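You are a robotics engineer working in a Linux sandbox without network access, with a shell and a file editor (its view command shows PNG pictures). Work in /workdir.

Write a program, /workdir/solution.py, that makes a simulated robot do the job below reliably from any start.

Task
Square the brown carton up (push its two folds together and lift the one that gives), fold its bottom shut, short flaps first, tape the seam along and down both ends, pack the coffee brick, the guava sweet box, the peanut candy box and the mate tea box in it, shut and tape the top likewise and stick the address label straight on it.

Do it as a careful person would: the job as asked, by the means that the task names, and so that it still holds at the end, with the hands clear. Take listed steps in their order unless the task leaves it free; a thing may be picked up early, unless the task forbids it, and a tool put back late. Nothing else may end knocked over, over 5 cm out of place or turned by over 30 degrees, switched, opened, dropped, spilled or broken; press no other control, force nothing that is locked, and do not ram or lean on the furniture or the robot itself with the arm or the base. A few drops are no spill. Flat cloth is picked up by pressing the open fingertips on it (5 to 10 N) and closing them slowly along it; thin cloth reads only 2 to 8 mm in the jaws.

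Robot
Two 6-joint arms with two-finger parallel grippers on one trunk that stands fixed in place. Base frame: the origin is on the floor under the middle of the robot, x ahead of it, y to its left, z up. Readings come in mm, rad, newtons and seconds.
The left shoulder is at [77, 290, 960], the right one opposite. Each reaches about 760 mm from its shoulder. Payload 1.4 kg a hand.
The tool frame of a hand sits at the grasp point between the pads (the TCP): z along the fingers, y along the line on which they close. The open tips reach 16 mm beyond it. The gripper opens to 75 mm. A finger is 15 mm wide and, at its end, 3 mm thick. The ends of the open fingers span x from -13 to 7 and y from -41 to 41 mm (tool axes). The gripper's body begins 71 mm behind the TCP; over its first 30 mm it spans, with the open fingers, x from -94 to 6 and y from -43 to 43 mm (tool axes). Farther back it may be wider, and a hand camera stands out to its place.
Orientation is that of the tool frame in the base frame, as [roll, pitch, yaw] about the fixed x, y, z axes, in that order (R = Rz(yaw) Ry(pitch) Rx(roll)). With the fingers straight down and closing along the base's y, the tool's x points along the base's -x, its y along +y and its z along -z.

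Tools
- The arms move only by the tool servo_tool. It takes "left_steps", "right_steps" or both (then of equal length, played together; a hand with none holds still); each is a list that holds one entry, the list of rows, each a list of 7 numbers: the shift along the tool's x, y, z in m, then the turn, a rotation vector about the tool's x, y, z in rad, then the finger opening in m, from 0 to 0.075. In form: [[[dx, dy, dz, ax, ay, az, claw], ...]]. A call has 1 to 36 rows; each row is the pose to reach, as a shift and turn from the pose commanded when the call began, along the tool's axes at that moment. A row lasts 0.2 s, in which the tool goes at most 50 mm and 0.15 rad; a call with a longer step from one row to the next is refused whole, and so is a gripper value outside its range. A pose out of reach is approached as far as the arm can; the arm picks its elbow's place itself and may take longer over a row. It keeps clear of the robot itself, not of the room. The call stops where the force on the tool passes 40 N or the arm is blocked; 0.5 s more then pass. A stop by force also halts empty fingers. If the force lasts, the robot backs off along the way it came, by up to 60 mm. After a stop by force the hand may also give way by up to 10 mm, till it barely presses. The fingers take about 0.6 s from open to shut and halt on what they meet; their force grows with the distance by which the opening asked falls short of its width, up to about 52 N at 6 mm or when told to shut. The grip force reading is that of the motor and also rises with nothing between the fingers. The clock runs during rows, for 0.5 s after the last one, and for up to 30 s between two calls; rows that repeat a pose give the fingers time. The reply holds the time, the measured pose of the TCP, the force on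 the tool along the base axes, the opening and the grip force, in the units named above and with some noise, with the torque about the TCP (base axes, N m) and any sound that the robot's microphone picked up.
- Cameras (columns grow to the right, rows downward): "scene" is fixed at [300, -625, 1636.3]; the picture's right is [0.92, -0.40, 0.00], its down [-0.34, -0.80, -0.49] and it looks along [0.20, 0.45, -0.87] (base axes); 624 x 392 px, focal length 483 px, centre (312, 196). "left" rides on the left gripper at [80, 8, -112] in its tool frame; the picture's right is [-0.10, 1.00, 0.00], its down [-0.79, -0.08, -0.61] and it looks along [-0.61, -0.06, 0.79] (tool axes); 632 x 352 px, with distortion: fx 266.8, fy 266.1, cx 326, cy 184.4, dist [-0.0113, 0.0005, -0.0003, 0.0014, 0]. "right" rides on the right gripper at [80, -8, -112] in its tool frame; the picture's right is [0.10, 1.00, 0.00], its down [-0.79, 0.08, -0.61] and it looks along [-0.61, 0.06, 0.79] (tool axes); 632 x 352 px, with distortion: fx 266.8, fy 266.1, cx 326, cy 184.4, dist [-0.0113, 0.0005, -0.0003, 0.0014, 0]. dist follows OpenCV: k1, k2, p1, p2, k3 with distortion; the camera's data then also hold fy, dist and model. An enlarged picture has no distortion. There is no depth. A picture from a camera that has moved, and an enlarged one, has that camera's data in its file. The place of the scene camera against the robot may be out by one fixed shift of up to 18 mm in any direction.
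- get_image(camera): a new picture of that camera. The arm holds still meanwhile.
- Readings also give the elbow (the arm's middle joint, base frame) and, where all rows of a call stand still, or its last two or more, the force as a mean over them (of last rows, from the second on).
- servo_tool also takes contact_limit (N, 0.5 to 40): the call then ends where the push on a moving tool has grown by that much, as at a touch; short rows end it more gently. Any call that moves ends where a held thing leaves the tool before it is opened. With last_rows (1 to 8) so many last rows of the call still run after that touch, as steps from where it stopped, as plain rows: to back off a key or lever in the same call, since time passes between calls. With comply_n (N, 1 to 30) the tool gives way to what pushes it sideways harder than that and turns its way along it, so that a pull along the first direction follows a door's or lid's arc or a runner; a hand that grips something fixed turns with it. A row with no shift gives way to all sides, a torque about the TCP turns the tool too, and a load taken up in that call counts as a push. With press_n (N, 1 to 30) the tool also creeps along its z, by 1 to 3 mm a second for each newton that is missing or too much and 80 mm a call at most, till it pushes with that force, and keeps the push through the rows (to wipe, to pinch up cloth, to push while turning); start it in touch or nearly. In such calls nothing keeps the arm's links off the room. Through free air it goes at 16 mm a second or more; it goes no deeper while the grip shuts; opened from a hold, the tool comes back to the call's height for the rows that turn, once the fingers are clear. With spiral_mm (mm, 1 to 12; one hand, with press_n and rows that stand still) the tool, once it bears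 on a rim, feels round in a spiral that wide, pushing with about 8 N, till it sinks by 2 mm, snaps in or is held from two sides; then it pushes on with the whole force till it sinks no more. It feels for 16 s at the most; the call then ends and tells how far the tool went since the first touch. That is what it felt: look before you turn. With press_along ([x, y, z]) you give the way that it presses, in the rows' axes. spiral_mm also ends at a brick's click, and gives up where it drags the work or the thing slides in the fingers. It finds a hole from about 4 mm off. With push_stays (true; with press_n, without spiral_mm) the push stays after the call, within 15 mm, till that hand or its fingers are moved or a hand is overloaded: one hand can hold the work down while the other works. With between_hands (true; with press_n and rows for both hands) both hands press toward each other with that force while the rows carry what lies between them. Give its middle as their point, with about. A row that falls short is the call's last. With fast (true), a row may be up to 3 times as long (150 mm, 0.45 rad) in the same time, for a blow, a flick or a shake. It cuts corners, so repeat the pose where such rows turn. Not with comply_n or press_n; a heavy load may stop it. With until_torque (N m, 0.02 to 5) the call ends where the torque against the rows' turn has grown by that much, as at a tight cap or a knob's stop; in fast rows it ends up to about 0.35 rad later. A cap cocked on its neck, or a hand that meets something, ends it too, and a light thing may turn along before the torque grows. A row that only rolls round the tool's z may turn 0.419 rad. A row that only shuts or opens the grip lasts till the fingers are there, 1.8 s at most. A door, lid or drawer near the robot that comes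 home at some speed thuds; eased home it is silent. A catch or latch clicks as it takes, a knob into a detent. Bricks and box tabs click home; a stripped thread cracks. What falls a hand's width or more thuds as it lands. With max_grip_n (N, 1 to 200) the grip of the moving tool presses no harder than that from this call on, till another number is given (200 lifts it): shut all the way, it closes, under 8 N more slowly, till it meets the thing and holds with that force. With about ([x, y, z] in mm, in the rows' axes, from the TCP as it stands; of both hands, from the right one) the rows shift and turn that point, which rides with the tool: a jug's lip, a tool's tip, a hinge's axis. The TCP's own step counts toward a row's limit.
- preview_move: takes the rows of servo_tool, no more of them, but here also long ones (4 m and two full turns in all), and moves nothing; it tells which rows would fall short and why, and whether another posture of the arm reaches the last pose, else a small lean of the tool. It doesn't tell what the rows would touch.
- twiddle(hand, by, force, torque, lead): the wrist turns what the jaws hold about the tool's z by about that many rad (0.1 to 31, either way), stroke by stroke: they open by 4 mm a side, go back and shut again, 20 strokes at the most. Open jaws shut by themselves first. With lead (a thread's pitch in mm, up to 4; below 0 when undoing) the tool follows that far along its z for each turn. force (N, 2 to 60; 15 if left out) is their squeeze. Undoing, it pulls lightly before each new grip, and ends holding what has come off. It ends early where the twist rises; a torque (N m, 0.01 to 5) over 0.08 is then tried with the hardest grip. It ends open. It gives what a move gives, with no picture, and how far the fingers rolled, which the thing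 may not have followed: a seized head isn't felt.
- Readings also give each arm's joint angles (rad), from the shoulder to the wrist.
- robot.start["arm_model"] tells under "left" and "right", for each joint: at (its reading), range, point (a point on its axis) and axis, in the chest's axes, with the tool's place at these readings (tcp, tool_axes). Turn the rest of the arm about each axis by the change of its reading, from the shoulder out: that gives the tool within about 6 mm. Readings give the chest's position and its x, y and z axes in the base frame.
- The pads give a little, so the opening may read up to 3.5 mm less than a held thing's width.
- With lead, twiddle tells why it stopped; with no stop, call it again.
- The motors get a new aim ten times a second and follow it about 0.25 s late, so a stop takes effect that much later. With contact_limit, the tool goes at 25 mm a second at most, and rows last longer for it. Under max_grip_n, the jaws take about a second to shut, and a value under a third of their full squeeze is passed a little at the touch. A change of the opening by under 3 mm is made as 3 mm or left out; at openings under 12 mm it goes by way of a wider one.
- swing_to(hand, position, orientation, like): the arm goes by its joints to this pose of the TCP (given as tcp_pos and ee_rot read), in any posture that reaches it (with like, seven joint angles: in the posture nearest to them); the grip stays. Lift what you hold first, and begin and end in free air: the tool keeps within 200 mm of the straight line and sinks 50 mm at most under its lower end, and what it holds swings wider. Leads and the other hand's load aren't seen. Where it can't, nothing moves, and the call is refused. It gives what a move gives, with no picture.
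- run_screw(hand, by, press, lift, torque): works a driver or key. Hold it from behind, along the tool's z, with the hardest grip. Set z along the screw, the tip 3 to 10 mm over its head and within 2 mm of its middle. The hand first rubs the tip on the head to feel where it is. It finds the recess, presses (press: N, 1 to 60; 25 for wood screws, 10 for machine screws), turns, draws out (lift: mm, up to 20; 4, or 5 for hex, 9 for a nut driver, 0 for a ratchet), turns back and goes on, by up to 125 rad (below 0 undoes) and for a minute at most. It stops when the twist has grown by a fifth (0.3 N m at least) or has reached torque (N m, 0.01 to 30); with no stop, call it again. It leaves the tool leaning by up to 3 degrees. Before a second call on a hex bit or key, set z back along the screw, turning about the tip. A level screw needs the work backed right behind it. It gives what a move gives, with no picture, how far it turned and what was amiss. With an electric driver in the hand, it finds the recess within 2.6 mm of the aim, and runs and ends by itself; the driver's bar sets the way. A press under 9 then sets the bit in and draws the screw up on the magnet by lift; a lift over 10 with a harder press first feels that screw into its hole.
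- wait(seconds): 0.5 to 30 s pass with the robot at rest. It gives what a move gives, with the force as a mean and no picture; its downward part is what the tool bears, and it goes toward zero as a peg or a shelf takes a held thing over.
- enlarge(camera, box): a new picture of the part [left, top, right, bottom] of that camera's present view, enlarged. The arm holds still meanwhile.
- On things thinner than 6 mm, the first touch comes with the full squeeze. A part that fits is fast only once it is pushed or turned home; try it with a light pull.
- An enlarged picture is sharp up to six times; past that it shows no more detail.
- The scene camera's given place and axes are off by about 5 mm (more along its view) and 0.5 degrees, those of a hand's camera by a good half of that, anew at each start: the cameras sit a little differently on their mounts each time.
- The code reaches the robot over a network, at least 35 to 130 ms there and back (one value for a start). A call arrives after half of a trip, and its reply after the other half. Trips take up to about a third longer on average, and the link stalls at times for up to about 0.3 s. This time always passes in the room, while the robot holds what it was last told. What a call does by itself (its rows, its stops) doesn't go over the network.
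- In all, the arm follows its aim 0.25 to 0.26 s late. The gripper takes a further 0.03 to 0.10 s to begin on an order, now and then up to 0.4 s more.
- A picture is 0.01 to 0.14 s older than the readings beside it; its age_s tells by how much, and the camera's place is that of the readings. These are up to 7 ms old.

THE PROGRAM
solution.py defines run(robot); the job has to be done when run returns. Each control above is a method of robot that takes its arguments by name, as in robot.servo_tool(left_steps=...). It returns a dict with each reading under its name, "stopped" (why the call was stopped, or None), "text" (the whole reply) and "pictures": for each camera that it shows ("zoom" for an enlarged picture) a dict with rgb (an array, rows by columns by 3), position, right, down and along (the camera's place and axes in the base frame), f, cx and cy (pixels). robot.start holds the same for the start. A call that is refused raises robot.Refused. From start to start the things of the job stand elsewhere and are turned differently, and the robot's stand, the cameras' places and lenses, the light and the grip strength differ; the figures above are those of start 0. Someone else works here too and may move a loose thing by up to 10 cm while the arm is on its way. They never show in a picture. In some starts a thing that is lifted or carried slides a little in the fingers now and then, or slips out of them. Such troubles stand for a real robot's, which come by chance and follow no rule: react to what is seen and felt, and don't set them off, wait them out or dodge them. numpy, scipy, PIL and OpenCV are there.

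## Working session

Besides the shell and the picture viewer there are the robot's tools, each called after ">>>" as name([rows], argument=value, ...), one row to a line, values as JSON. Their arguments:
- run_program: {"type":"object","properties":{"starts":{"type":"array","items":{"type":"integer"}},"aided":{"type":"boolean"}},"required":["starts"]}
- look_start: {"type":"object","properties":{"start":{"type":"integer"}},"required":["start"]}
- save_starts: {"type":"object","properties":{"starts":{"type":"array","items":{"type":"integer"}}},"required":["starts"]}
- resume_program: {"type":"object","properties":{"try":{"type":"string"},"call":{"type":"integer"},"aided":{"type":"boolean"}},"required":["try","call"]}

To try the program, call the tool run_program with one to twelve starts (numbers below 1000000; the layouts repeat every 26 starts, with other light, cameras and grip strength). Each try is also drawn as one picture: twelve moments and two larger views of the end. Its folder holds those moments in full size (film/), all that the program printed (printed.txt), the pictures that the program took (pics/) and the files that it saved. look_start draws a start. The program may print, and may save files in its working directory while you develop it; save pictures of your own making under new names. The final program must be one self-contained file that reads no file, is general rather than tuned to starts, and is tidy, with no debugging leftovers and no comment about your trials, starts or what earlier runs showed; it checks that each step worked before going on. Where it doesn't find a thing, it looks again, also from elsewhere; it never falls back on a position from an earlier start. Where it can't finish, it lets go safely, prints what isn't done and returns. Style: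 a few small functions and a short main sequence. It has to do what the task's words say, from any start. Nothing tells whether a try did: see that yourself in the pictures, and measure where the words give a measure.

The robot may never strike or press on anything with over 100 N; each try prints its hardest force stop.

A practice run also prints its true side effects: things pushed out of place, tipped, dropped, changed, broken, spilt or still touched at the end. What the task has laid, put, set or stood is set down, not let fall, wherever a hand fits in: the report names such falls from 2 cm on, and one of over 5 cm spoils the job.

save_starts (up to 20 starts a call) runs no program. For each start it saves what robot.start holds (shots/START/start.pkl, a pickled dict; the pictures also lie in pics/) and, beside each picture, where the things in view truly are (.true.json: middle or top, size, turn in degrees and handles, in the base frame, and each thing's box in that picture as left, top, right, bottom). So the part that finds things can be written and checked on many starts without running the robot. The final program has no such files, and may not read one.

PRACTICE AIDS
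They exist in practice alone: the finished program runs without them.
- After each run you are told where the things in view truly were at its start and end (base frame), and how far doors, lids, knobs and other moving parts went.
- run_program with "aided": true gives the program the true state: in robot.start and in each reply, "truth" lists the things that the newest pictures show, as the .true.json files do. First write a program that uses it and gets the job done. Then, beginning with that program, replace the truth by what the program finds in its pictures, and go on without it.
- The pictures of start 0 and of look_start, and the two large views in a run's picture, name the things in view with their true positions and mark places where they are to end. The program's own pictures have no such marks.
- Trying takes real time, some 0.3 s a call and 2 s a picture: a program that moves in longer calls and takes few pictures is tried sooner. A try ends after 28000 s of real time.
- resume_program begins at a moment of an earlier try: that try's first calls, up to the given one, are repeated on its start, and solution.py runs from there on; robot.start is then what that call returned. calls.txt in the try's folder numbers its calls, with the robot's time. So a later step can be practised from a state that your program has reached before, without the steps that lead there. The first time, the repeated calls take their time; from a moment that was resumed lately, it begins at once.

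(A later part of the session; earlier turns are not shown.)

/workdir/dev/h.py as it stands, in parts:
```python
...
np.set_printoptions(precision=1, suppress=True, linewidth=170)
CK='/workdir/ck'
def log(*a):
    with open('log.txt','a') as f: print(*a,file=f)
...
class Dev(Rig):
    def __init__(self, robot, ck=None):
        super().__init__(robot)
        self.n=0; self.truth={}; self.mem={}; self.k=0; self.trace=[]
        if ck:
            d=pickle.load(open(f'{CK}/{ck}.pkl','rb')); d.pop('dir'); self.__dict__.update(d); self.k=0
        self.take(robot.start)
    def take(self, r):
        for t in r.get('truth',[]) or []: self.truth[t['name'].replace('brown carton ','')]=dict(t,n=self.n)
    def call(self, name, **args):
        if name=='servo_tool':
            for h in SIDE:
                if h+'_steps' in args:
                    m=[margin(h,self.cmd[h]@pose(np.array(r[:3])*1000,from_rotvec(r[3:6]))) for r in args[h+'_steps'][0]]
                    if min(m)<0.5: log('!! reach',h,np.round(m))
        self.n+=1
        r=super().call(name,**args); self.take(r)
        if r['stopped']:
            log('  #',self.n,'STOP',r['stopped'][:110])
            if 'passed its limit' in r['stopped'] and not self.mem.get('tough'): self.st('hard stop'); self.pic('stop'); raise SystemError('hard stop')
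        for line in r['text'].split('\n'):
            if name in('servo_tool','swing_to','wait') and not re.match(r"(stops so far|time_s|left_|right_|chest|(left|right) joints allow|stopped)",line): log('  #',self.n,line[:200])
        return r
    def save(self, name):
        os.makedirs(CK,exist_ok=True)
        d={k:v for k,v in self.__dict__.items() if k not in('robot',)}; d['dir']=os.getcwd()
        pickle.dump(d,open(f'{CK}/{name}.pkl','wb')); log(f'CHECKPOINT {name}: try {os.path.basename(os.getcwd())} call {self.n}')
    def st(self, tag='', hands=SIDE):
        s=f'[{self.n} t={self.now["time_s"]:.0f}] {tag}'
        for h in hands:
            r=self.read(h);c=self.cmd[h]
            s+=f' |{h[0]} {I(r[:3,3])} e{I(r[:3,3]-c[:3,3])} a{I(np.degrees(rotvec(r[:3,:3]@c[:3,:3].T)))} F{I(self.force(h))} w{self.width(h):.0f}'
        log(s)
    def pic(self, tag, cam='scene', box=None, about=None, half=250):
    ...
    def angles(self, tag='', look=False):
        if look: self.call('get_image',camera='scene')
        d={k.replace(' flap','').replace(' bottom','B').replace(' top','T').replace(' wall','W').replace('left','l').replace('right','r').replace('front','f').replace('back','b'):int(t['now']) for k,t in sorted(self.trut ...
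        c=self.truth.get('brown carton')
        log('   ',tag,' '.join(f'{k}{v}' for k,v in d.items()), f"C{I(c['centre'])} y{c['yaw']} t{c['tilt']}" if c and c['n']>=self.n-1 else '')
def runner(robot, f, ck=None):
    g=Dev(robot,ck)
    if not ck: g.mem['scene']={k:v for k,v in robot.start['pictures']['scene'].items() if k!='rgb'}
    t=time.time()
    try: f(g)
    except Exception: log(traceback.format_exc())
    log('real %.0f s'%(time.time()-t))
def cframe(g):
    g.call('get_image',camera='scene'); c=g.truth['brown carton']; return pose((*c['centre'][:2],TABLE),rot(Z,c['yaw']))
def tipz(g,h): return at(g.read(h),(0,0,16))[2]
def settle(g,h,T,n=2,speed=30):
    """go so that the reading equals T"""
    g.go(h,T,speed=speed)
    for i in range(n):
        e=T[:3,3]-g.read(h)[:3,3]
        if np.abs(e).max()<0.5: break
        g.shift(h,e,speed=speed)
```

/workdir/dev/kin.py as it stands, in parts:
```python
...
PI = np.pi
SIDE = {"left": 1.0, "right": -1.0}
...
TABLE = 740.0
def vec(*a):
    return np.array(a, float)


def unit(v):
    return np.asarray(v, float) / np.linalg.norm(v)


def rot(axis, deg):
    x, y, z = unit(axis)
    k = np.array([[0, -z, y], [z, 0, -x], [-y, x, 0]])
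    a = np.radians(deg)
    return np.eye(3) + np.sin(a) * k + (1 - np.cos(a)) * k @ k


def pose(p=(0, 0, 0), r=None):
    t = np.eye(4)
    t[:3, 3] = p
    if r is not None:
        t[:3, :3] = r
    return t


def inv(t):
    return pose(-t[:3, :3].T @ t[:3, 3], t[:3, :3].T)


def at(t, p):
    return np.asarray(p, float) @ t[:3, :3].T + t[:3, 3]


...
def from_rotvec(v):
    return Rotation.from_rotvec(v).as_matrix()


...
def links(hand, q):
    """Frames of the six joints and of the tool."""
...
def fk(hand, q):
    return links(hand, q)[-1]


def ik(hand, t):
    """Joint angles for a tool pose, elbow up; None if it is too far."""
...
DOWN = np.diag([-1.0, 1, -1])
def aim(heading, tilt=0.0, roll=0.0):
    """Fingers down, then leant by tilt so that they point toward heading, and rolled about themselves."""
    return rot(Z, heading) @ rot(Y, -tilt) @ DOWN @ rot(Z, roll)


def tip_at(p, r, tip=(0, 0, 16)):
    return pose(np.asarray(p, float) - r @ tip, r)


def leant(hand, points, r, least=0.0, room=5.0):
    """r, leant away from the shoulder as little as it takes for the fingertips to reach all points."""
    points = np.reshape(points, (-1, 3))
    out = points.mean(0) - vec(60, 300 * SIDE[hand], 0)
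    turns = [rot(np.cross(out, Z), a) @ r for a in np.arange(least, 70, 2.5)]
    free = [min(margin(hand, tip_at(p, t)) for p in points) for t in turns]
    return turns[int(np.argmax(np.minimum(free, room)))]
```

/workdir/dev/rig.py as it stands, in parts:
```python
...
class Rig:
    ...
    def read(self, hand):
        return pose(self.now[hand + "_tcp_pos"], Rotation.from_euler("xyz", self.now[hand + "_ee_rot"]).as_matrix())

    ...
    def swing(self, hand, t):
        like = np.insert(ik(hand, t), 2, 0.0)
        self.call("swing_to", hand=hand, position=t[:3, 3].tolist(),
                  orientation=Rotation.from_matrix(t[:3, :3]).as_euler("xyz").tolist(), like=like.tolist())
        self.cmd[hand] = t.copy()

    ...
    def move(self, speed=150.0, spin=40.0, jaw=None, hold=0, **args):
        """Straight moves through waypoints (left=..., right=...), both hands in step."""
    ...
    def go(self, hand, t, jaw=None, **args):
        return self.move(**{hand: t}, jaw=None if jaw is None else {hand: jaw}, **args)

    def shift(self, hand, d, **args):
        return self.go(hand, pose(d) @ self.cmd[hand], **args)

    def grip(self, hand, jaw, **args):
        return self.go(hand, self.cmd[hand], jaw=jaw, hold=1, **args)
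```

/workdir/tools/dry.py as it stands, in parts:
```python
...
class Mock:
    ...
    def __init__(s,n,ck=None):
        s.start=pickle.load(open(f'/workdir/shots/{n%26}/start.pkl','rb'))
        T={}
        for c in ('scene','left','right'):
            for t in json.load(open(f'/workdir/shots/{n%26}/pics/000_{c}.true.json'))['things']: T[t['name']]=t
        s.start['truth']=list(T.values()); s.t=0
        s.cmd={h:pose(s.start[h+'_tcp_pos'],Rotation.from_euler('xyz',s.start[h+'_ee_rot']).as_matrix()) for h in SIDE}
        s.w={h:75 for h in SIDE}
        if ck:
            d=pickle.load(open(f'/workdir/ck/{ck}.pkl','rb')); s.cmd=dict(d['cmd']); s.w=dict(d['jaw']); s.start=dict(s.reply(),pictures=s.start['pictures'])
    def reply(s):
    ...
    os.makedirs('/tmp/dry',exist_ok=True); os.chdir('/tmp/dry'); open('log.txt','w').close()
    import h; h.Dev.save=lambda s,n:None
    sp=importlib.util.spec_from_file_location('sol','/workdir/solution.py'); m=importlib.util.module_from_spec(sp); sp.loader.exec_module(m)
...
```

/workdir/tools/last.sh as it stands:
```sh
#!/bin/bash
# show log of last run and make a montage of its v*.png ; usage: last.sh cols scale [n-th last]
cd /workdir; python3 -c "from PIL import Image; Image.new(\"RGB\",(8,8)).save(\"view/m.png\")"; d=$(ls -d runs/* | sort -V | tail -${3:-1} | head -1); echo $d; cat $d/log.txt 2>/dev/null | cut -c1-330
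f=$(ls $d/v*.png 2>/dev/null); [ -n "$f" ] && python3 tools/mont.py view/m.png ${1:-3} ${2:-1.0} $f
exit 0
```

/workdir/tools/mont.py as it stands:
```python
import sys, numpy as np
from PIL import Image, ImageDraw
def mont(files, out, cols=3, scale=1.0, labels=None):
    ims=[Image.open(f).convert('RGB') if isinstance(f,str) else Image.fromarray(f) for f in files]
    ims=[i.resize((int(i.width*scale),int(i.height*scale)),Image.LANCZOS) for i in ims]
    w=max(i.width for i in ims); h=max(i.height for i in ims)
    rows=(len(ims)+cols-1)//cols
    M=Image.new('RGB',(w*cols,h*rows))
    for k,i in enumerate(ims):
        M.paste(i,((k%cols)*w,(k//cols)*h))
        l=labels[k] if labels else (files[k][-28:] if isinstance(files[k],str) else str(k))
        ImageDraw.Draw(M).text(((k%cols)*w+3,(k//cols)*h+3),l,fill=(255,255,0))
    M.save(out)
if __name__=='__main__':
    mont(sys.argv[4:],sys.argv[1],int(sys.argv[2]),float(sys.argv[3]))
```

>>> run_program(starts=[17], aided=true)

```text
start 17: the program ran to its end; ended at 12 s after 10 calls; force stops 0; side effects: none; picture: runs/021_start17/film.png
truly, at the start (base frame, mm): brown carton middle [487.0, -77.0, 742.0], turned -91.0 degrees; coffee brick middle [372.0, 210.0, 764.0], turned -85.0 degrees; brown carton inside top [442.0, -76.0, 818.0], turned -91.0 degrees; guava sweet box middle [378.0, 110.0, 761.0], turned -90.0 degrees; peanut candy box middle [458.0, 214.0, 763.0], turned -88.0 degrees; mate tea box middle [464.0, 115.0, 764.0], turned -84.0 degrees; address label middle [576.0, 105.0, 815.0], turned -91.0 degrees; pantry tray middle [418.0, 162.0, 746.0], turned -87.0 degrees; brown carton left bottom flap middle [403.0, -50.0, 748.0], turned to 0.0 degrees (shut 90.0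, open 0.0); brown carton front bottom flap middle [398.0, -75.0, 742.0], turned to 0.0 degrees (shut 90.0, open 0.0); label feeder middle [609.0, 105.0, 777.0], turned -91.0 degrees; brown carton left wall middle [487.0, -52.0, 748.0], turned to 2.0 degrees (shut 90.0, open 0.0); brown carton back bottom flap middle [395.0, -225.0, 751.0], turned to 0.0 degrees (shut 90.0, open 0.0); brown carton right bottom flap middle [398.0, -250.0, 744.0], turned to -0.0 degrees (shut 90.0, open 0.0); brown carton left top flap middle [572.0, -54.0, 748.0], turned to 0.0 degrees (shut 90.0, open 0.0); brown carton back wall middle [484.0, -227.0, 751.0], turned to 178.0 degrees (shut 90.0, open 0.0)
truly, at the end (base frame, mm): brown carton middle [487.0, -77.0, 742.0], turned -91.0 degrees; coffee brick middle [372.0, 210.0, 764.0], turned -85.0 degrees; brown carton inside top [442.0, -76.0, 818.0], turned -91.0 degrees; guava sweet box middle [378.0, 110.0, 761.0], turned -90.0 degrees; peanut candy box middle [458.0, 214.0, 763.0], turned -88.0 degrees; mate tea box middle [464.0, 115.0, 764.0], turned -84.0 degrees; address label middle [576.0, 105.0, 815.0], turned -91.0 degrees; brown carton front bottom flap middle [398.0, -75.0, 742.0], turned to 0.0 degrees (shut 90.0, open 0.0); brown carton back bottom flap middle [395.0, -225.0, 751.0], turned to 0.0 degrees (shut 90.0, open 0.0); brown carton left bottom flap middle [403.0, -50.0, 748.0], turned to 0.0 degrees (shut 90.0, open 0.0); brown carton right bottom flap middle [398.0, -250.0, 744.0], turned to -0.0 degrees (shut 90.0, open 0.0); brown carton left wall middle [487.0, -52.0, 748.0], turned to 2.0 degrees (shut 90.0, open 0.0); brown carton back wall middle [484.0, -227.0, 751.0], turned to 178.0 degrees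 (shut 90.0, open 0.0); brown carton right wall middle [483.0, -252.0, 744.0], turned to 2.0 degrees (shut 90.0, open 0.0); pantry tray middle [418.0, 162.0, 746.0], turned -87.0 degrees; brown carton front top flap middle [576.0, -79.0, 742.0], turned to 0.0 degrees (shut 90.0, open 0.0)
truly, parts that move: brown carton left bottom flap turns from 90 (shut) to 0 (open) degrees: 0 at the start, 0 to 0 on the way, 0 at the end; brown carton front bottom flap turns from 90 (shut) to 0 (open) degrees: 0 at the start, 0 to 0 on the way, 0 at the end; brown carton left wall turns from 90 (shut) to 0 (open) degrees: 2 at the start, 2 to 2 on the way, 2 at the end; brown carton back bottom flap turns from 90 (shut) to 0 (open) degrees: 0 at the start, 0 to 0 on the way, 0 at the end; brown carton right bottom flap turns from 90 (shut) to 0 (open) degrees: -0 at the start, -0 to -0 on the way, -0 at the end; brown carton left top flap turns from 90 (shut) to 0 (open) degrees: 0 at the start, 0 to 0 on the way, 0 at the end; brown carton back wall turns from 90 (shut) to 0 (open) degrees: 178 at the start, 178 to 178 on the way, 178 at the end; brown carton right wall turns from 90 (shut) to 0 (open) degrees: 2 at the start, 2 to 2 on the way, 2 at the end
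```

```bash
cd /workdir && cat > tools/grid.py <<'E'
import sys,pickle,glob,cv2; sys.path.insert(0,'/workdir/dev')
from kin import *
# rectify pictures on a plane of the right tool frame
d=sorted(glob.glob('runs/*'))[-1]; out=[]
for i,f in enumerate(sorted(glob.glob(d+'/v*.pkl'))):
    p=pickle.load(open(f,'rb')); n=p['now']; T=pose(n['right_tcp_pos'],Rotation.from_euler('xyz',n['right_ee_rot']).as_matrix())
    s=3; a,z=np.meshgrid(np.arange(-130*s,(110 if i<2 else 130)*s)/s,np.arange(-200*s,40*s)/s)
    P=np.stack([a,0*a+(0 if i==0 else 0),z],-1) if i<2 else np.stack([0*a-10,a,z],-1)
    q=(at(T,P)-p['position'])@np.array([p['right'],p['down'],p['along']]).T
    u=(q[...,:2]/q[...,2:]*p['f']+[p['cx'],p['cy']]).astype(np.float32)
    im=cv2.remap(p['rgb'],u[...,0],u[...,1],cv2.INTER_LINEAR); im=(255*(im/255.)**0.55).astype(np.uint8)
    for k in range(-120,130,20): cv2.line(im,((k+130)*s,0),((k+130)*s,720),(0,255,255) if k else (255,0,0),1)
    for k in range(-200,40,20): cv2.line(im,(0,(k+200)*s),(780,(k+200)*s),(0,255,255) if k else (255,0,0),1)
    out.append(im)
cv2.imwrite('view/m.png',np.hstack([out[0],out[2]])[...,::-1]); cv2.imwrite('view/n.png',np.hstack([out[1],out[3]])[...,::-1])
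E
python3 tools/grid.py; cat runs/021*/log.txt
```

```text
[3 t=4]  |l (331,-5,921) e(-1,2,-3) a(1,1,1) F(2,-1,0) w75 |r (308,-110,869) e(-2,0,-1) a(0,1,0) F(2,1,0) w0
[5 t=6]  |l (331,-6,921) e(-1,2,-3) a(1,1,1) F(2,-1,0) w75 |r (308,-110,869) e(-2,0,-1) a(0,1,0) F(1,0,-1) w75
  # 7 right hand out of reach, approached as far as the arm can: row 10 (row 10: the arm would meet the other arm; short by 4.0 mm and 0.14 rad)
[7 t=9]  |l (331,-6,921) e(-1,2,-3) a(1,1,1) F(1,-1,0) w75 |r (331,-132,869) e(-9,8,-1) a(0,0,-24) F(2,2,0) w0
[9 t=11]  |l (331,-5,921) e(-1,2,-3) a(1,1,1) F(2,-1,0) w75 |r (331,-132,869) e(-9,8,-1) a(0,0,-23) F(0,0,-1) w75
real 10 s
```

View /workdir/view/m.png

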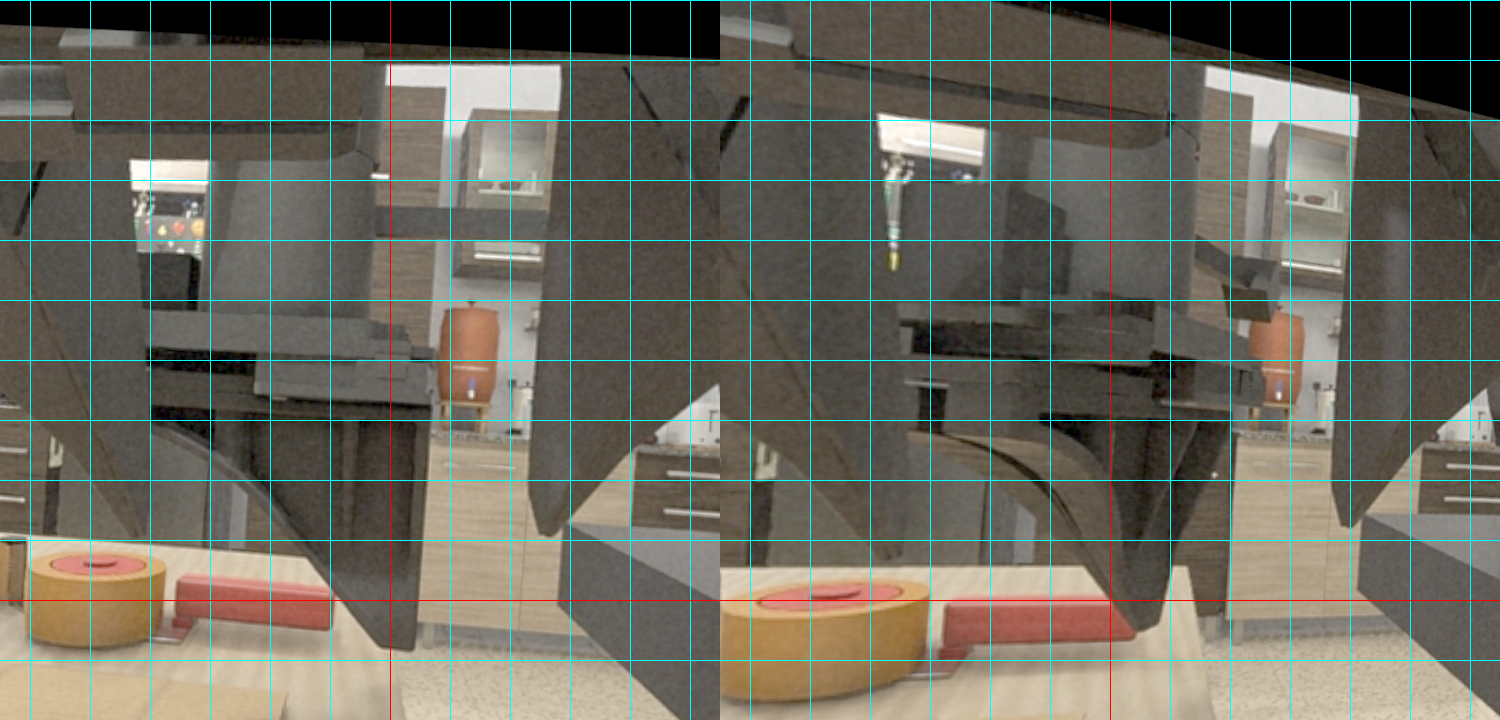

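```bash
cd /workdir && cat >> dev/kin.py <<'E'


def hand_points(hand, jaw):
    """Points on the outline of a gripper, in its tool frame."""
    out = []
    for z, back, thick in ((16, -5, 3.5), (0, -16, 6), (-20, -35, 11), (-40, -52, 16), (-58, -80, 21)):
        for s in (-1, 1):
            out += [(6, s * jaw / 2, z), (6, s * (jaw / 2 + thick), z), (back, s * (jaw / 2 + 4), z),
                    (back / 2, s * (jaw / 2 + thick * 0.8), z)]
    out += [(x, y, z) for x in (-94, -69, -44, -19, 6) for y in (-43, -21, 0, 21, 43) for z in (-68, -101)]
    out += [(-44 + 36 * np.cos(a), 36 * np.sin(a), z) for a in np.arange(8) * PI / 4 for z in (-130, -165, -200)]
    out += [(x, 8 * SIDE[hand] + y, z) for x in (30, 60, 92) for y in (-14, 14) for z in (-102, -128)]
    return np.array(out, float)


def box_gap(frame, half, points):
    """The least distance of points from a box; below 0 if one lies inside."""
    d = np.abs(at(inv(frame), points)) - half
    return (np.linalg.norm(np.maximum(d, 0), axis=-1) + np.minimum(d.max(-1), 0)).min()
E
python3 - <<'E'
s=open('/workdir/dev/h.py').read()
s=s.replace("                    if min(m)<0.5: log('!! reach',h,np.round(m))","""                    if min(m)<0.5: log('!! reach',h,np.round(m))
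                    self.near(h,[(self.cmd[h]@pose(np.array(r[:3])*1000,from_rotvec(r[3:6])),r[6]*1000) for r in args[h+'_steps'][0]])
        if name=='swing_to': self.near(args['hand'],[(pose(args['position'],Rotation.from_euler('xyz',args['orientation']).as_matrix()),self.jaw[args['hand']])])""")
s=s.replace("    def save(self, name):","""    def near(self,h,rows):
        P=np.vstack([at(T,hand_points(h,w)) for T,w in rows]); B={}
        for k,t in self.truth.items():
            if 'size' in t and 'centre' in t and k not in ('brown carton','red tape gun') and k not in self.mem.get('skip',()): B[k]=(pose(t['centre'],rot(Z,t['yaw'])),np.array(t['size'])/2)
        if 'address label' in B and 'label feeder' not in B and B['address label'][0][2,3]<816: B['feeder']=(B['address label'][0]@pose((0,33,-38)),vec(60,59,37))
        t=self.truth.get('red tape gun')
        if t and 'red tape gun' not in self.mem.get('skip',()): B['roll']=(pose(t['centre'],rot(Z,t['yaw']))@pose((45,0,0)),vec(54,56,29))
        s=[f'{k} {box_gap(*b,P):.0f}' for k,b in B.items() if box_gap(*b,P)<6]
        Q=np.vstack([at(T,hand_points(h,w)[16:]) for T,w in rows])
        if Q[:,2].min()<TABLE+4: s.append(f'table {Q[:,2].min()-TABLE:.0f}')
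        if s: log('!! near',self.n+1,h,*s)
    def save(self, name):""")
open('/workdir/dev/h.py','w').write(s)
s=open('/workdir/tools/dry.py').read()
s=s.replace("s.cmd=dict(d['cmd']); s.w=dict(d['jaw']);","s.cmd=dict(d['cmd']); s.w=dict(d['jaw']); s.start.pop('truth');")
s=s.replace("h.Dev.save=lambda s,n:None","h.Dev.save=lambda s,n:None; h.DRY.append(1)")
open('/workdir/tools/dry.py','w').write(s)
s=open('/workdir/dev/h.py').read()
s=s.replace("CK='/workdir/ck'","CK='/workdir/ck'; DRY=[]")
open('/workdir/dev/h.py','w').write(s)
E
cat > solution.py <<'E'
import sys; sys.path.insert(0,'/workdir/dev')
from h import *
def main(g):
    C=cframe(g)
    g.swing('right',tip_at((400,-430,900),DOWN)); p=vec(400,-437,769); R=aim(0)
    g.go('right',pose(p+Z*60,R)); g.go('right',pose(p,R),speed=60); g.grip('right',0)
    g.shift('right',Z*40,speed=60); g.shift('right',(0,-170,0),speed=100); g.shift('right',-Z*40,speed=40); g.grip('right',75); g.shift('right',Z*100)
    p=at(C,(75,0,0)); g.go('right',tip_at(p+Z*80,R)); g.go('right',tip_at(p+Z*20,R)); g.go('right',tip_at(p+Z*3,R),speed=30)
    g.go('right',tip_at(p+(-50,-105,3),R),speed=60); g.shift('right',Z*100); g.shift('right',(-50,-150,0))
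    C=cframe(g); yaw=g.truth['brown carton']['yaw']; g.angles()
    if DRY: C=pose((-45,-95,0))@C
    g.mem['C']=C; ex=C[:3,0]
    Rl=aim(yaw,35,-90); Rr=aim(yaw+180,42,90)
    g.swing('left',tip_at(at(C,(-112,-10,120)),Rl)); g.swing('right',tip_at(at(C,(268,-10,60)),Rr))
    g.move(left=tip_at(at(C,(-112,-10,20)),Rl),right=tip_at(at(C,(268,-10,20)),Rr),jaw=dict(left=0,right=0),speed=80); g.st()
    for z in (4,0,-3,-6):
        g.move(left=tip_at(at(C,(-112,-10,z)),Rl),right=tip_at(at(C,(268,-10,z)),Rr),speed=30); g.st(f'z{z} {tipz(g,"left"):.1f} {tipz(g,"right"):.1f}')
    g.mem['z0']=tipz(g,'right'); g.mem['Rr']=Rr
    g.move(left=tip_at(at(C,(-112,-10,0)),Rl),right=tip_at(at(C,(268,-10,10)),Rr),speed=30)
    g.move(left=tip_at(at(C,(-96,-10,-1)),Rl),speed=30); g.pic('l','left',box=[226,80,426,220]); g.save('sq0')
    L0=g.cmd['left'].copy(); z0=g.mem['z0']-TABLE
    for d in (4,6,8,2):
        settle(g,'right',tip_at(at(C,(270,-10,z0+d)),Rr)); g.shift('right',-ex*22,speed=30); g.st(f'd{d} {tipz(g,"right"):.1f}'); g.pic('r','right',box=[226,80,426,220])
        R0=g.cmd['right'].copy()
        for k in (20,40,60):
            g.move(left=pose(ex*k*.6)@L0,right=pose(-ex*k+Z*k*0.15)@R0,speed=30); g.st(k) if k>30 else 0; g.angles(look=True)
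            if g.truth['left wall']['now']>4: g.st('open'); g.pic('s',about=at(C,(75,0,50))); g.save('sq1'); return
        g.move(left=L0,right=R0,speed=60); g.shift('right',ex*20,speed=60)
def run(robot): runner(robot,main)
E
python3 tools/dry.py 17
```

```text
!! swing margin right [427.1374310944153, -450.4891173499641, 811.8903172076383]
!! reach right [-3. -2. -1. -0.  0.  1.  2.]
dry ok, sim time 75
```

```bash
cd /workdir && sed -i 's/aim(yaw+180,42,90)/aim(yaw+180,37,90)/' solution.py && python3 tools/dry.py 17
```

```text
dry ok, sim time 75
```

>>> run_program(starts=[17], aided=true)

```text
start 17: the program ran to its end; ended at 84 s after 78 calls; force stops 0; side effects: wj carton is still touched; picture: runs/022_start17/film.png
truly, at the start (base frame, mm): brown carton middle [487.0, -77.0, 742.0], turned -91.0 degrees; coffee brick middle [372.0, 210.0, 764.0], turned -85.0 degrees; brown carton inside top [442.0, -76.0, 818.0], turned -91.0 degrees; guava sweet box middle [378.0, 110.0, 761.0], turned -90.0 degrees; peanut candy box middle [458.0, 214.0, 763.0], turned -88.0 degrees; mate tea box middle [464.0, 115.0, 764.0], turned -84.0 degrees; address label middle [576.0, 105.0, 815.0], turned -91.0 degrees; pantry tray middle [418.0, 162.0, 746.0], turned -87.0 degrees; brown carton left bottom flap middle [403.0, -50.0, 748.0], turned to 0.0 degrees (shut 90.0, open 0.0); brown carton front bottom flap middle [398.0, -75.0, 742.0], turned to 0.0 degrees (shut 90.0, open 0.0); label feeder middle [609.0, 105.0, 777.0], turned -91.0 degrees; brown carton left wall middle [487.0, -52.0, 748.0], turned to 2.0 degrees (shut 90.0, open 0.0); brown carton back bottom flap middle [395.0, -225.0, 751.0], turned to 0.0 degrees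 (shut 90.0, open 0.0); brown carton right bottom flap middle [398.0, -250.0, 744.0], turned to -0.0 degrees (shut 90.0, open 0.0); brown carton left top flap middle [572.0, -54.0, 748.0], turned to 0.0 degrees (shut 90.0, open 0.0); brown carton back wall middle [484.0, -227.0, 751.0], turned to 178.0 degrees (shut 90.0, open 0.0)
truly, at the end (base frame, mm): brown carton middle [466.0, -161.0, 742.0], turned -91.0 degrees; coffee brick middle [372.0, 210.0, 764.0], turned -85.0 degrees; brown carton inside top [421.0, -160.0, 818.0], turned -91.0 degrees; guava sweet box middle [378.0, 110.0, 761.0], turned -90.0 degrees; peanut candy box middle [458.0, 214.0, 763.0], turned -88.0 degrees; mate tea box middle [464.0, 115.0, 764.0], turned -84.0 degrees; address label middle [576.0, 105.0, 815.0], turned -91.0 degrees; brown carton left wall middle [467.0, -136.0, 748.0], turned to 2.0 degrees (shut 90.0, open 0.0); brown carton right wall middle [463.0, -336.0, 744.0], turned to 2.0 degrees (shut 90.0, open 0.0); brown carton left bottom flap middle [382.0, -134.0, 748.0], turned to 0.0 degrees (shut 90.0, open 0.0); brown carton right bottom flap middle [378.0, -334.0, 744.0], turned to 0.0 degrees (shut 90.0, open 0.0); brown carton left top flap middle [551.0, -137.0, 748.0], turned to 0.0 degrees (shut 90.0, open 0.0); brown carton back wall middle [463.0, -311.0, 751.0], turned to 178.0 degrees (shut 90.0, open 0.0); brown carton front bottom flap middle [377.0, -159.0, 742.0], turned to 0.0 degrees (shut 90.0, open 0.0); brown carton back bottom flap middle [374.0, -309.0, 751.0], turned to 0.0 degrees (shut 90.0, open 0.0); brown carton front top flap middle [555.0, -163.0, 742.0], turned to 0.0 degrees (shut 90.0, open 0.0)
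truly, parts that move: brown carton left bottom flap turns from 90 (shut) to 0 (open) degrees: 0 at the start, 0 to 0 on the way, 0 at the end; brown carton front bottom flap turns from 90 (shut) to 0 (open) degrees: 0 at the start, 0 to 0 on the way, 0 at the end; brown carton left wall turns from 90 (shut) to 0 (open) degrees: 2 at the start, 2 to 2 on the way, 2 at the end; brown carton back bottom flap turns from 90 (shut) to 0 (open) degrees: 0 at the start, 0 to 0 on the way, 0 at the end; brown carton right bottom flap turns from 90 (shut) to 0 (open) degrees: -0 at the start, -0 to -0 on the way, 0 at the end; brown carton left top flap turns from 90 (shut) to 0 (open) degrees: 0 at the start, 0 to 0 on the way, 0 at the end; brown carton back wall turns from 90 (shut) to 0 (open) degrees: 178 at the start, 178 to 178 on the way, 178 at the end; brown carton right wall turns from 90 (shut) to 0 (open) degrees: 2 at the start, 2 to 2 on the way, 2 at the end
```

```bash
cd /workdir && tools/last.sh 3 0.7
```

```text
runs/022_start17
!! near 8 right roll -5
     bB0 bT0 bW178 fB0 fT0 lB0 lW2 rB0 rT0 rW2 C(459,-159,742) y-94.0 t0
[20 t=31]  |l (456,-36,776) e(-1,1,2) a(1,0,0) F(0,1,1) w0 |r (428,-436,776) e(-2,-1,3) a(0,1,0) F(-2,1,1) w0
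!! near 21 left label feeder 1
[21 t=32] z4 745.7 746.3 |l (457,-36,759) e(-1,1,2) a(1,0,0) F(-1,1,1) w0 |r (428,-436,759) e(-2,-1,2) a(0,1,0) F(-1,1,1) w0
!! near 22 left label feeder -3
[22 t=33] z0 741.6 742.0 |l (457,-36,755) e(-1,1,2) a(1,0,0) F(-2,1,1) w0 |r (428,-436,755) e(-2,-1,2) a(0,1,0) F(0,0,0) w0
!! near 23 left label feeder -3
[23 t=34] z-3 741.0 740.5 |l (457,-37,754) e(-1,0,4) a(0,0,0) F(-3,2,4) w0 |r (428,-436,753) e(-2,-1,4) a(0,1,0) F(-3,2,3) w0
!! near 24 left label feeder -3
[24 t=35] z-6 740.6 740.3 |l (456,-38,754) e(-2,-1,6) a(0,0,0) F(-1,2,6) w0 |r (428,-435,753) e(-1,0,6) a(0,1,-1) F(-3,-2,6) w0
!! near 25 left label feeder -3
!! near 26 left label feeder 2
CHECKPOINT sq0: try 022_start17 call 27
[31 t=42] d4 741.1 |l (456,-52,754) e(0,1,2) a(0,0,0) F(-4,3,2) w0 |r (427,-421,754) e(-3,-5,0) a(-1,0,1) F(2,-6,4) w0
     bB0 bW178 fB0 fT0 lB0 lT0 lW2 rB0 rW2 C(459,-161,742) y-93.0 t0
[35 t=45] 40 |l (454,-57,754) e(-1,20,1) a(3,1,-1) F(-2,17,14) w0 |r (428,-411,754) e(-5,-35,-6) a(-8,-1,4) F(-1,-21,13) w0
     bB0 bW178 fB0 fT0 lB0 lT0 lW2 rB0 rW2 C(459,-161,742) y-93.0 t0
[37 t=47] 60 |l (453,-59,754) e(-1,31,1) a(5,1,-1) F(0,24,19) w0 |r (427,-407,753) e(-7,-51,-10) a(-13,-1,6) F(-3,-26,16) w0
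     bB0 bW178 fB0 fT0 lB0 lT0 lW2 rB0 rW2 C(459,-161,742) y-93.0 t0
[44 t=54] d6 745.5 |l (456,-53,755) e(0,1,2) a(0,0,0) F(3,2,5) w0 |r (428,-419,758) e(-3,-3,-3) a(-1,0,1) F(2,-4,-1) w0
     bB0 bW178 fB0 fT0 lB0 lT0 lW2 rB0 rW2 C(460,-161,742) y-93.0 t0
[48 t=57] 40 |l (454,-57,754) e(-1,20,2) a(3,1,0) F(-1,18,13) w0 |r (430,-412,757) e(-4,-36,-10) a(-9,-1,4) F(-1,-18,9) w0
     bB0 bW178 fB0 fT0 lB0 lT0 lW2 rB0 rW2 C(460,-161,742) y-93.0 t0
[50 t=58] 60 |l (453,-59,754) e(-1,31,2) a(5,1,-1) F(-1,24,18) w0 |r (430,-408,757) e(-5,-52,-13) a(-14,-1,6) F(-3,-26,14) w0
     bB0 bW178 fB0 fT0 lB0 lT0 lW2 rB0 rW2 C(460,-161,742) y-93.0 t0
[56 t=65] d8 745.2 |l (456,-52,755) e(0,1,3) a(0,1,0) F(2,1,6) w0 |r (427,-419,758) e(-3,-4,-2) a(-1,0,1) F(3,-3,-1) w0
     bB0 bW178 fB0 fT0 lB0 lT0 lW2 rB0 rW2 C(462,-161,742) y-92.0 t0
[60 t=68] 40 |l (454,-56,754) e(-1,21,2) a(3,1,0) F(-1,17,14) w0 |r (429,-412,757) e(-4,-36,-10) a(-9,-1,4) F(-1,-20,10) w0
     bB0 bW178 fB0 fT0 lB0 lT0 lW2 rB0 rW2 C(462,-161,742) y-92.0 t0
[62 t=70] 60 |l (453,-59,754) e(-1,31,2) a(5,1,0) F(0,23,20) w0 |r (429,-408,756) e(-5,-53,-13) a(-14,-1,6) F(-2,-25,13) w0
     bB0 bW178 fB0 fT0 lB0 lT0 lW2 rB0 rW2 C(462,-161,742) y-92.0 t0
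[69 t=76] d2 741.2 |l (456,-52,755) e(0,1,3) a(0,1,0) F(4,3,5) w0 |r (428,-421,754) e(-4,-5,0) a(-1,0,1) F(1,-6,3) w0
     bB0 bW178 fB0 fT0 lB0 lT0 lW2 rB0 rW2 C(465,-161,742) y-92.0 t0
[73 t=80] 40 |l (454,-57,754) e(-1,21,2) a(3,1,0) F(0,21,18) w0 |r (430,-411,753) e(-5,-35,-7) a(-9,-1,4) F(-2,-22,15) w0
     bB0 bW178 fB0 fT0 lB0 lT0 lW2 rB0 rW2 C(465,-161,742) y-92.0 t0
[75 t=81] 60 |l (453,-59,754) e(-1,31,1) a(5,1,0) F(0,23,20) w0 |r (429,-408,753) e(-7,-52,-10) a(-13,-1,6) F(-3,-26,15) w0
     bB0 bW178 fB0 fT0 lB0 lT0 lW2 rB0 rW2 C(465,-161,742) y-92.0 t0
real 99 s
```

View /workdir/view/m.png

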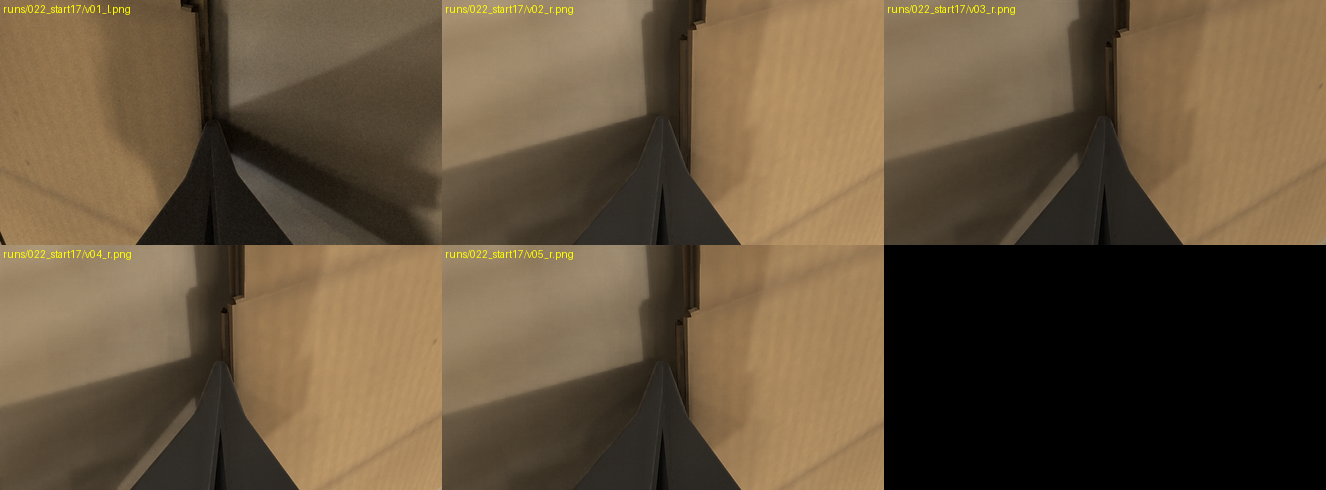

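```bash
cd /workdir && cat >> dev/kin.py <<'E'


def jacobian(hand, q, point):
    """Shift (mm) of a point that rides with the tool, and its turn, for each joint."""
    s, frames = SIDE[hand], links(hand, q)
    ways = [-s * Z, Y, Y, Y, s * X, s * Z]
    spin = np.array([f[:3, :3] @ w for f, w in zip(frames, ways)])
    return np.vstack([np.cross(spin, [point - f[:3, 3] for f in frames[:6]]).T, spin.T])
E
python3 - <<'E'
import sys,pickle; sys.path.insert(0,'/workdir/dev')
from kin import *
np.set_printoptions(precision=2,suppress=True,linewidth=150)
for f in ('sq1','sq0c','sq2','sq0b'):
    d=pickle.load(open(f'ck/{f}.pkl','rb')); n=d['now']
    for h in SIDE:
        q=np.delete(np.array(n[h+'_joint angles']),2); qc=ik(h,d['cmd'][h]); J=jacobian(h,q,np.array(n[h+'_tcp_pos']))
        tau=J[:3].T@np.array(n[h+'_wrist_force'])/1000+J[3:].T@np.array(n[h+'_moment'])
        print(f,h,'dq deg',np.degrees(q-qc),'tau',tau,'k',(tau/(q-qc)).round(0))
E
```

```text
sq1 left dq deg [-1.47 -1.23 -0.07  7.72  5.56 -2.99] tau [-7.56 -6.7  -0.7   2.91  1.32 -0.5 ] k [295. 311. 604.  22.  14.   9.]
sq1 right dq deg [-1.72  0.18 -0.31 -4.49 16.8  -3.17] tau [-9.33 -0.65 -1.85 -1.22  4.19 -0.38] k [ 312. -203.  339.   16.   14.    7.]
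sq0c left dq deg [-0.12 -0.41  0.3  -0.05  0.31 -0.61] tau [ 0.61  0.01  0.84  0.67 -0.33 -0.03] k [-292.   -1.  159. -796.  -61.    3.]
sq0c right dq deg [-0.11 -0.81 -0.32  2.56 -1.09 -0.56] tau [-0.45 -3.95 -0.8   1.18 -0.23 -0.04] k [224. 279. 142.  26.  12.   4.]Traceback (most recent call last):
  File "<stdin>", line 9, in <module>
TypeError: unsupported operand type(s) for -: 'float' and 'NoneType'
```

```bash
cd /workdir && cat >> dev/kin.py <<'E'


STIFFNESS = vec(300, 300, 300, 17, 14.5, 8)


def loaded(hand, t, force, point=(0, 0, 16)):
    """The pose to command so that the tool, standing at t, pushes with this force at a point of it."""
    q = ik(hand, t)
    return fk(hand, q + jacobian(hand, q, at(t, point))[:3].T @ force / 1000 / STIFFNESS)
E
python3 - <<'E'
s=open('/workdir/dev/h.py').read()
s=s.replace("    log('real %.0f s'","    pickle.dump(g.trace,open('trace.pkl','wb'))\n    log('real %.0f s'")
s=s.replace("        r=super().call(name,**args); self.take(r)","        self.trace.append(dict(n=self.n,cmd=dict(self.cmd),now={k:v for k,v in self.now.items() if k not in('pictures','truth','arm_model','text')}))\n        r=super().call(name,**args); self.take(r)")
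s=s.replace("if k not in('robot',)","if k not in('robot','trace')")
s=s.replace("d.pop('dir');","d.pop('dir'); d.pop('trace',0);")
s=s.replace("if box_gap(*b,P)<6]","if box_gap(*b,P)<(6 if DRY else -4)]")
open('/workdir/dev/h.py','w').write(s)
E
cat > solution.py <<'E'
import sys; sys.path.insert(0,'/workdir/dev')
from h import *
def main(g):
    C=g.mem['C']; ex=C[:3,0]; Rr=g.mem['Rr']; g.mem['skip']=['label feeder']
    L0=g.cmd['left'].copy(); z0=g.mem['z0']-TABLE
    for d in (5,7,3):
        g.go('right',tip_at(at(C,(272,-10,z0+d+4)),Rr)); settle(g,'right',tip_at(at(C,(270,-10,z0+d)),Rr),n=3); g.shift('right',-ex*22,speed=30); g.st(f'd{d} {tipz(g,"right"):.1f}'); g.pic('r','right',box=[226,80,426,220])
        Rc=g.cmd['right'].copy(); R0=g.read('right'); Lr=g.read('left'); zt=tipz(g,'right'); fix=0
        for k in (8,14,20,26,31,35):
            up=k*0.25
            T=pose(Z*(up+fix))@R0
            g.move(left=loaded('left',Lr,ex*k-Z*4),right=loaded('right',T,-ex*k),speed=30); fix+=0.7*(zt+up-tipz(g,'right'))
            g.st(f'{k} {tipz(g,"right"):.1f}') if k in(20,35) else 0; g.angles(look=True) if k>10 else 0
            if g.truth['left wall']['now']>4: g.st('open'); g.pic('s',about=at(C,(75,0,50))); g.save('sq1'); return
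        g.pic('r','right',box=[226,80,426,220])
        g.move(left=L0,right=Rc,speed=40); g.shift('right',ex*20,speed=60)
def run(robot): runner(robot,main,'sq0')
E
python3 tools/dry.py 17 sq0
```

```text
dry ok, sim time 41
```

>>> resume_program(try="022_start17", call=27, aided=true)

```text
start 17: the program ran to its end; ended at 51 s after 17 calls; force stops 0; side effects: wj carton is still touched; wj carton left is still touched; wj carton right is still touched; picture: runs/023_start17/film.png
truly, at the start (base frame, mm): brown carton middle [487.0, -77.0, 742.0], turned -91.0 degrees; coffee brick middle [372.0, 210.0, 764.0], turned -85.0 degrees; brown carton inside top [442.0, -76.0, 818.0], turned -91.0 degrees; guava sweet box middle [378.0, 110.0, 761.0], turned -90.0 degrees; peanut candy box middle [458.0, 214.0, 763.0], turned -88.0 degrees; mate tea box middle [464.0, 115.0, 764.0], turned -84.0 degrees; address label middle [576.0, 105.0, 815.0], turned -91.0 degrees; pantry tray middle [418.0, 162.0, 746.0], turned -87.0 degrees; brown carton left bottom flap middle [403.0, -50.0, 748.0], turned to 0.0 degrees (shut 90.0, open 0.0); brown carton front bottom flap middle [398.0, -75.0, 742.0], turned to 0.0 degrees (shut 90.0, open 0.0); label feeder middle [609.0, 105.0, 777.0], turned -91.0 degrees; brown carton left wall middle [487.0, -52.0, 748.0], turned to 2.0 degrees (shut 90.0, open 0.0); brown carton back bottom flap middle [395.0, -225.0, 751.0], turned to 0.0 degrees (shut 90.0, open 0.0); brown carton right bottom flap middle [398.0, -250.0, 744.0], turned to -0.0 degrees (shut 90.0, open 0.0); brown carton left top flap middle [572.0, -54.0, 748.0], turned to 0.0 degrees (shut 90.0, open 0.0); brown carton back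 wall middle [484.0, -227.0, 751.0], turned to 178.0 degrees (shut 90.0, open 0.0)
truly, at the end (base frame, mm): brown carton middle [460.0, -162.0, 742.0], turned -94.0 degrees; coffee brick middle [372.0, 210.0, 764.0], turned -85.0 degrees; brown carton inside top [416.0, -159.0, 818.0], turned -94.0 degrees; guava sweet box middle [378.0, 110.0, 761.0], turned -90.0 degrees; peanut candy box middle [458.0, 214.0, 763.0], turned -88.0 degrees; mate tea box middle [464.0, 115.0, 764.0], turned -84.0 degrees; address label middle [576.0, 105.0, 815.0], turned -91.0 degrees; brown carton left wall middle [462.0, -136.0, 752.0], turned to 4.6 degrees (shut 90.0, open 0.0); brown carton right wall middle [449.0, -337.0, 748.0], turned to 4.6 degrees (shut 90.0, open 0.0); brown carton right bottom flap middle [365.0, -331.0, 748.0], turned to 0.0 degrees (shut 90.0, open 0.0); brown carton back wall middle [451.0, -311.0, 758.0], turned to 175.4 degrees (shut 90.0, open 0.0); brown carton left bottom flap middle [377.0, -131.0, 752.0], turned to 0.0 degrees (shut 90.0, open 0.0); brown carton left top flap middle [547.0, -142.0, 752.0], turned to 0.0 degrees (shut 90.0, open 0.0); brown carton back bottom flap middle [362.0, -305.0, 758.0], turned to 0.0 degrees (shut 90.0, open 0.0); brown carton right top flap middle [534.0, -342.0, 748.0], turned to 0.0 degrees (shut 90.0, open 0.0); brown carton front bottom flap middle [372.0, -156.0, 742.0], turned to 0.0 degrees (shut 90.0, open 0.0)
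truly, parts that move: brown carton left bottom flap turns from 90 (shut) to 0 (open) degrees: 0 at the start, 0 to 0 on the way, 0 at the end; brown carton front bottom flap turns from 90 (shut) to 0 (open) degrees: 0 at the start, 0 to 0 on the way, 0 at the end; brown carton left wall turns from 90 (shut) to 0 (open) degrees: 2 at the start, 2 to 4.6 on the way, 4.6 at the end; brown carton back bottom flap turns from 90 (shut) to 0 (open) degrees: 0 at the start, 0 to 0 on the way, 0 at the end; brown carton right bottom flap turns from 90 (shut) to 0 (open) degrees: -0 at the start, -0 to -0 on the way, 0 at the end; brown carton left top flap turns from 90 (shut) to 0 (open) degrees: 0 at the start, 0 to 0 on the way, 0 at the end; brown carton back wall turns from 90 (shut) to 0 (open) degrees: 178 at the start, 175.4 to 178 on the way, 175.4 at the end; brown carton right wall turns from 90 (shut) to 0 (open) degrees: 2 at the start, 2 to 4.6 on the way, 4.6 at the end
```

```bash
cd /workdir && tools/last.sh 3 0.7
```

```text
runs/023_start17
[33 t=43] d5 741.5 |l (456,-52,754) e(0,2,2) a(0,0,0) F(-4,3,3) w0 |r (427,-419,754) e(-4,-2,-1) a(0,1,1) F(2,-5,2) w0
     bB0 bW178 fB0 lB0 lT0 lW2 rB0 rT0 rW2 C(459,-161,742) y-93.0 t0
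[38 t=48] 20 745.7 |l (452,-57,756) e(-1,31,-19) a(8,0,0) F(5,16,5) w0 |r (429,-413,758) e(2,-39,-30) a(-12,-5,6) F(0,-15,-2) w0
     bB0 bW178 fB0 lB0 lT0 lW2 rB0 rT0 rW2 C(460,-162,743) y-93.0 t0
     bB0 bW178 fB0 lB0 lT0 lW2 rB0 rT0 rW2 C(461,-162,744) y-93.0 t1
     bB0 bW175 fB0 lB0 lT0 lW4 rB0 rT0 rW4 C(460,-162,742) y-94.0 t0
[43 t=50] open |l (451,-60,759) e(2,48,-35) a(14,-1,2) F(7,25,6) w0 |r (430,-410,762) e(0,-57,-46) a(-18,-7,9) F(0,-29,0) w0
CHECKPOINT sq1: try 023_start17 call 44
real 21 s
```

View /workdir/view/m.png

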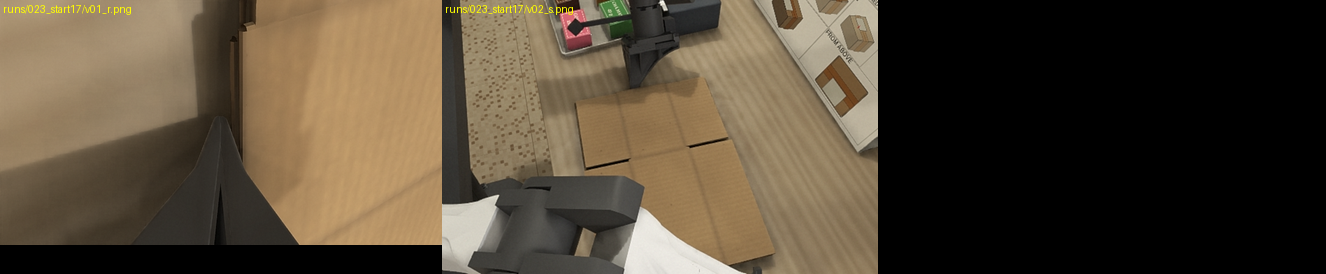

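```bash
cd /workdir
cat > solution.py <<'E'
import sys; sys.path.insert(0,'/workdir/dev')
from h import *
def main(g):
    C=g.mem['C']; ex=C[:3,0]; Rr=g.mem['Rr']; g.mem['skip']=['label feeder']
    Lr=tip_at(at(C,(-100,-10,1)),aim(-94,35,-90)); tip=at(g.read('right'),(0,0,16)); log(at(inv(C),tip),at(inv(C),at(g.read('left'),(0,0,16))))
    B=tip-ex*149.5-Z*12
    def arc(a): return tip_at(B+150*(ex*np.cos(np.radians(a))+Z*np.sin(np.radians(a))),leant('right',[B+150*(ex*np.cos(np.radians(a))+Z*np.sin(np.radians(a)))],Rr))
    def force(a): return min(28,150/a+3)
    for a in (7,10,15,25,40,60,75,90):
        d=unit(ex*(200+150*np.cos(np.radians(a)))+Z*150*np.sin(np.radians(a)))
        g.move(left=loaded('left',Lr,ex*force(a)-Z*4),right=loaded('right',arc(a),-d*force(a)),speed=50); g.st(a); g.angles(look=True)
    g.pic('s',about=at(C,(50,0,70))); g.pic('r','right'); g.pic('l','left'); g.save('sq2')
    g.shift('right',ex*50,speed=40); g.angles(look=True); g.call('wait',seconds=5); g.angles(look=True);g.pic('s',about=at(C,(50,0,70)))
def run(robot): runner(robot,main,'sq1')
E
python3 tools/dry.py 17 sq1
```

```text
dry ok, sim time 17
```

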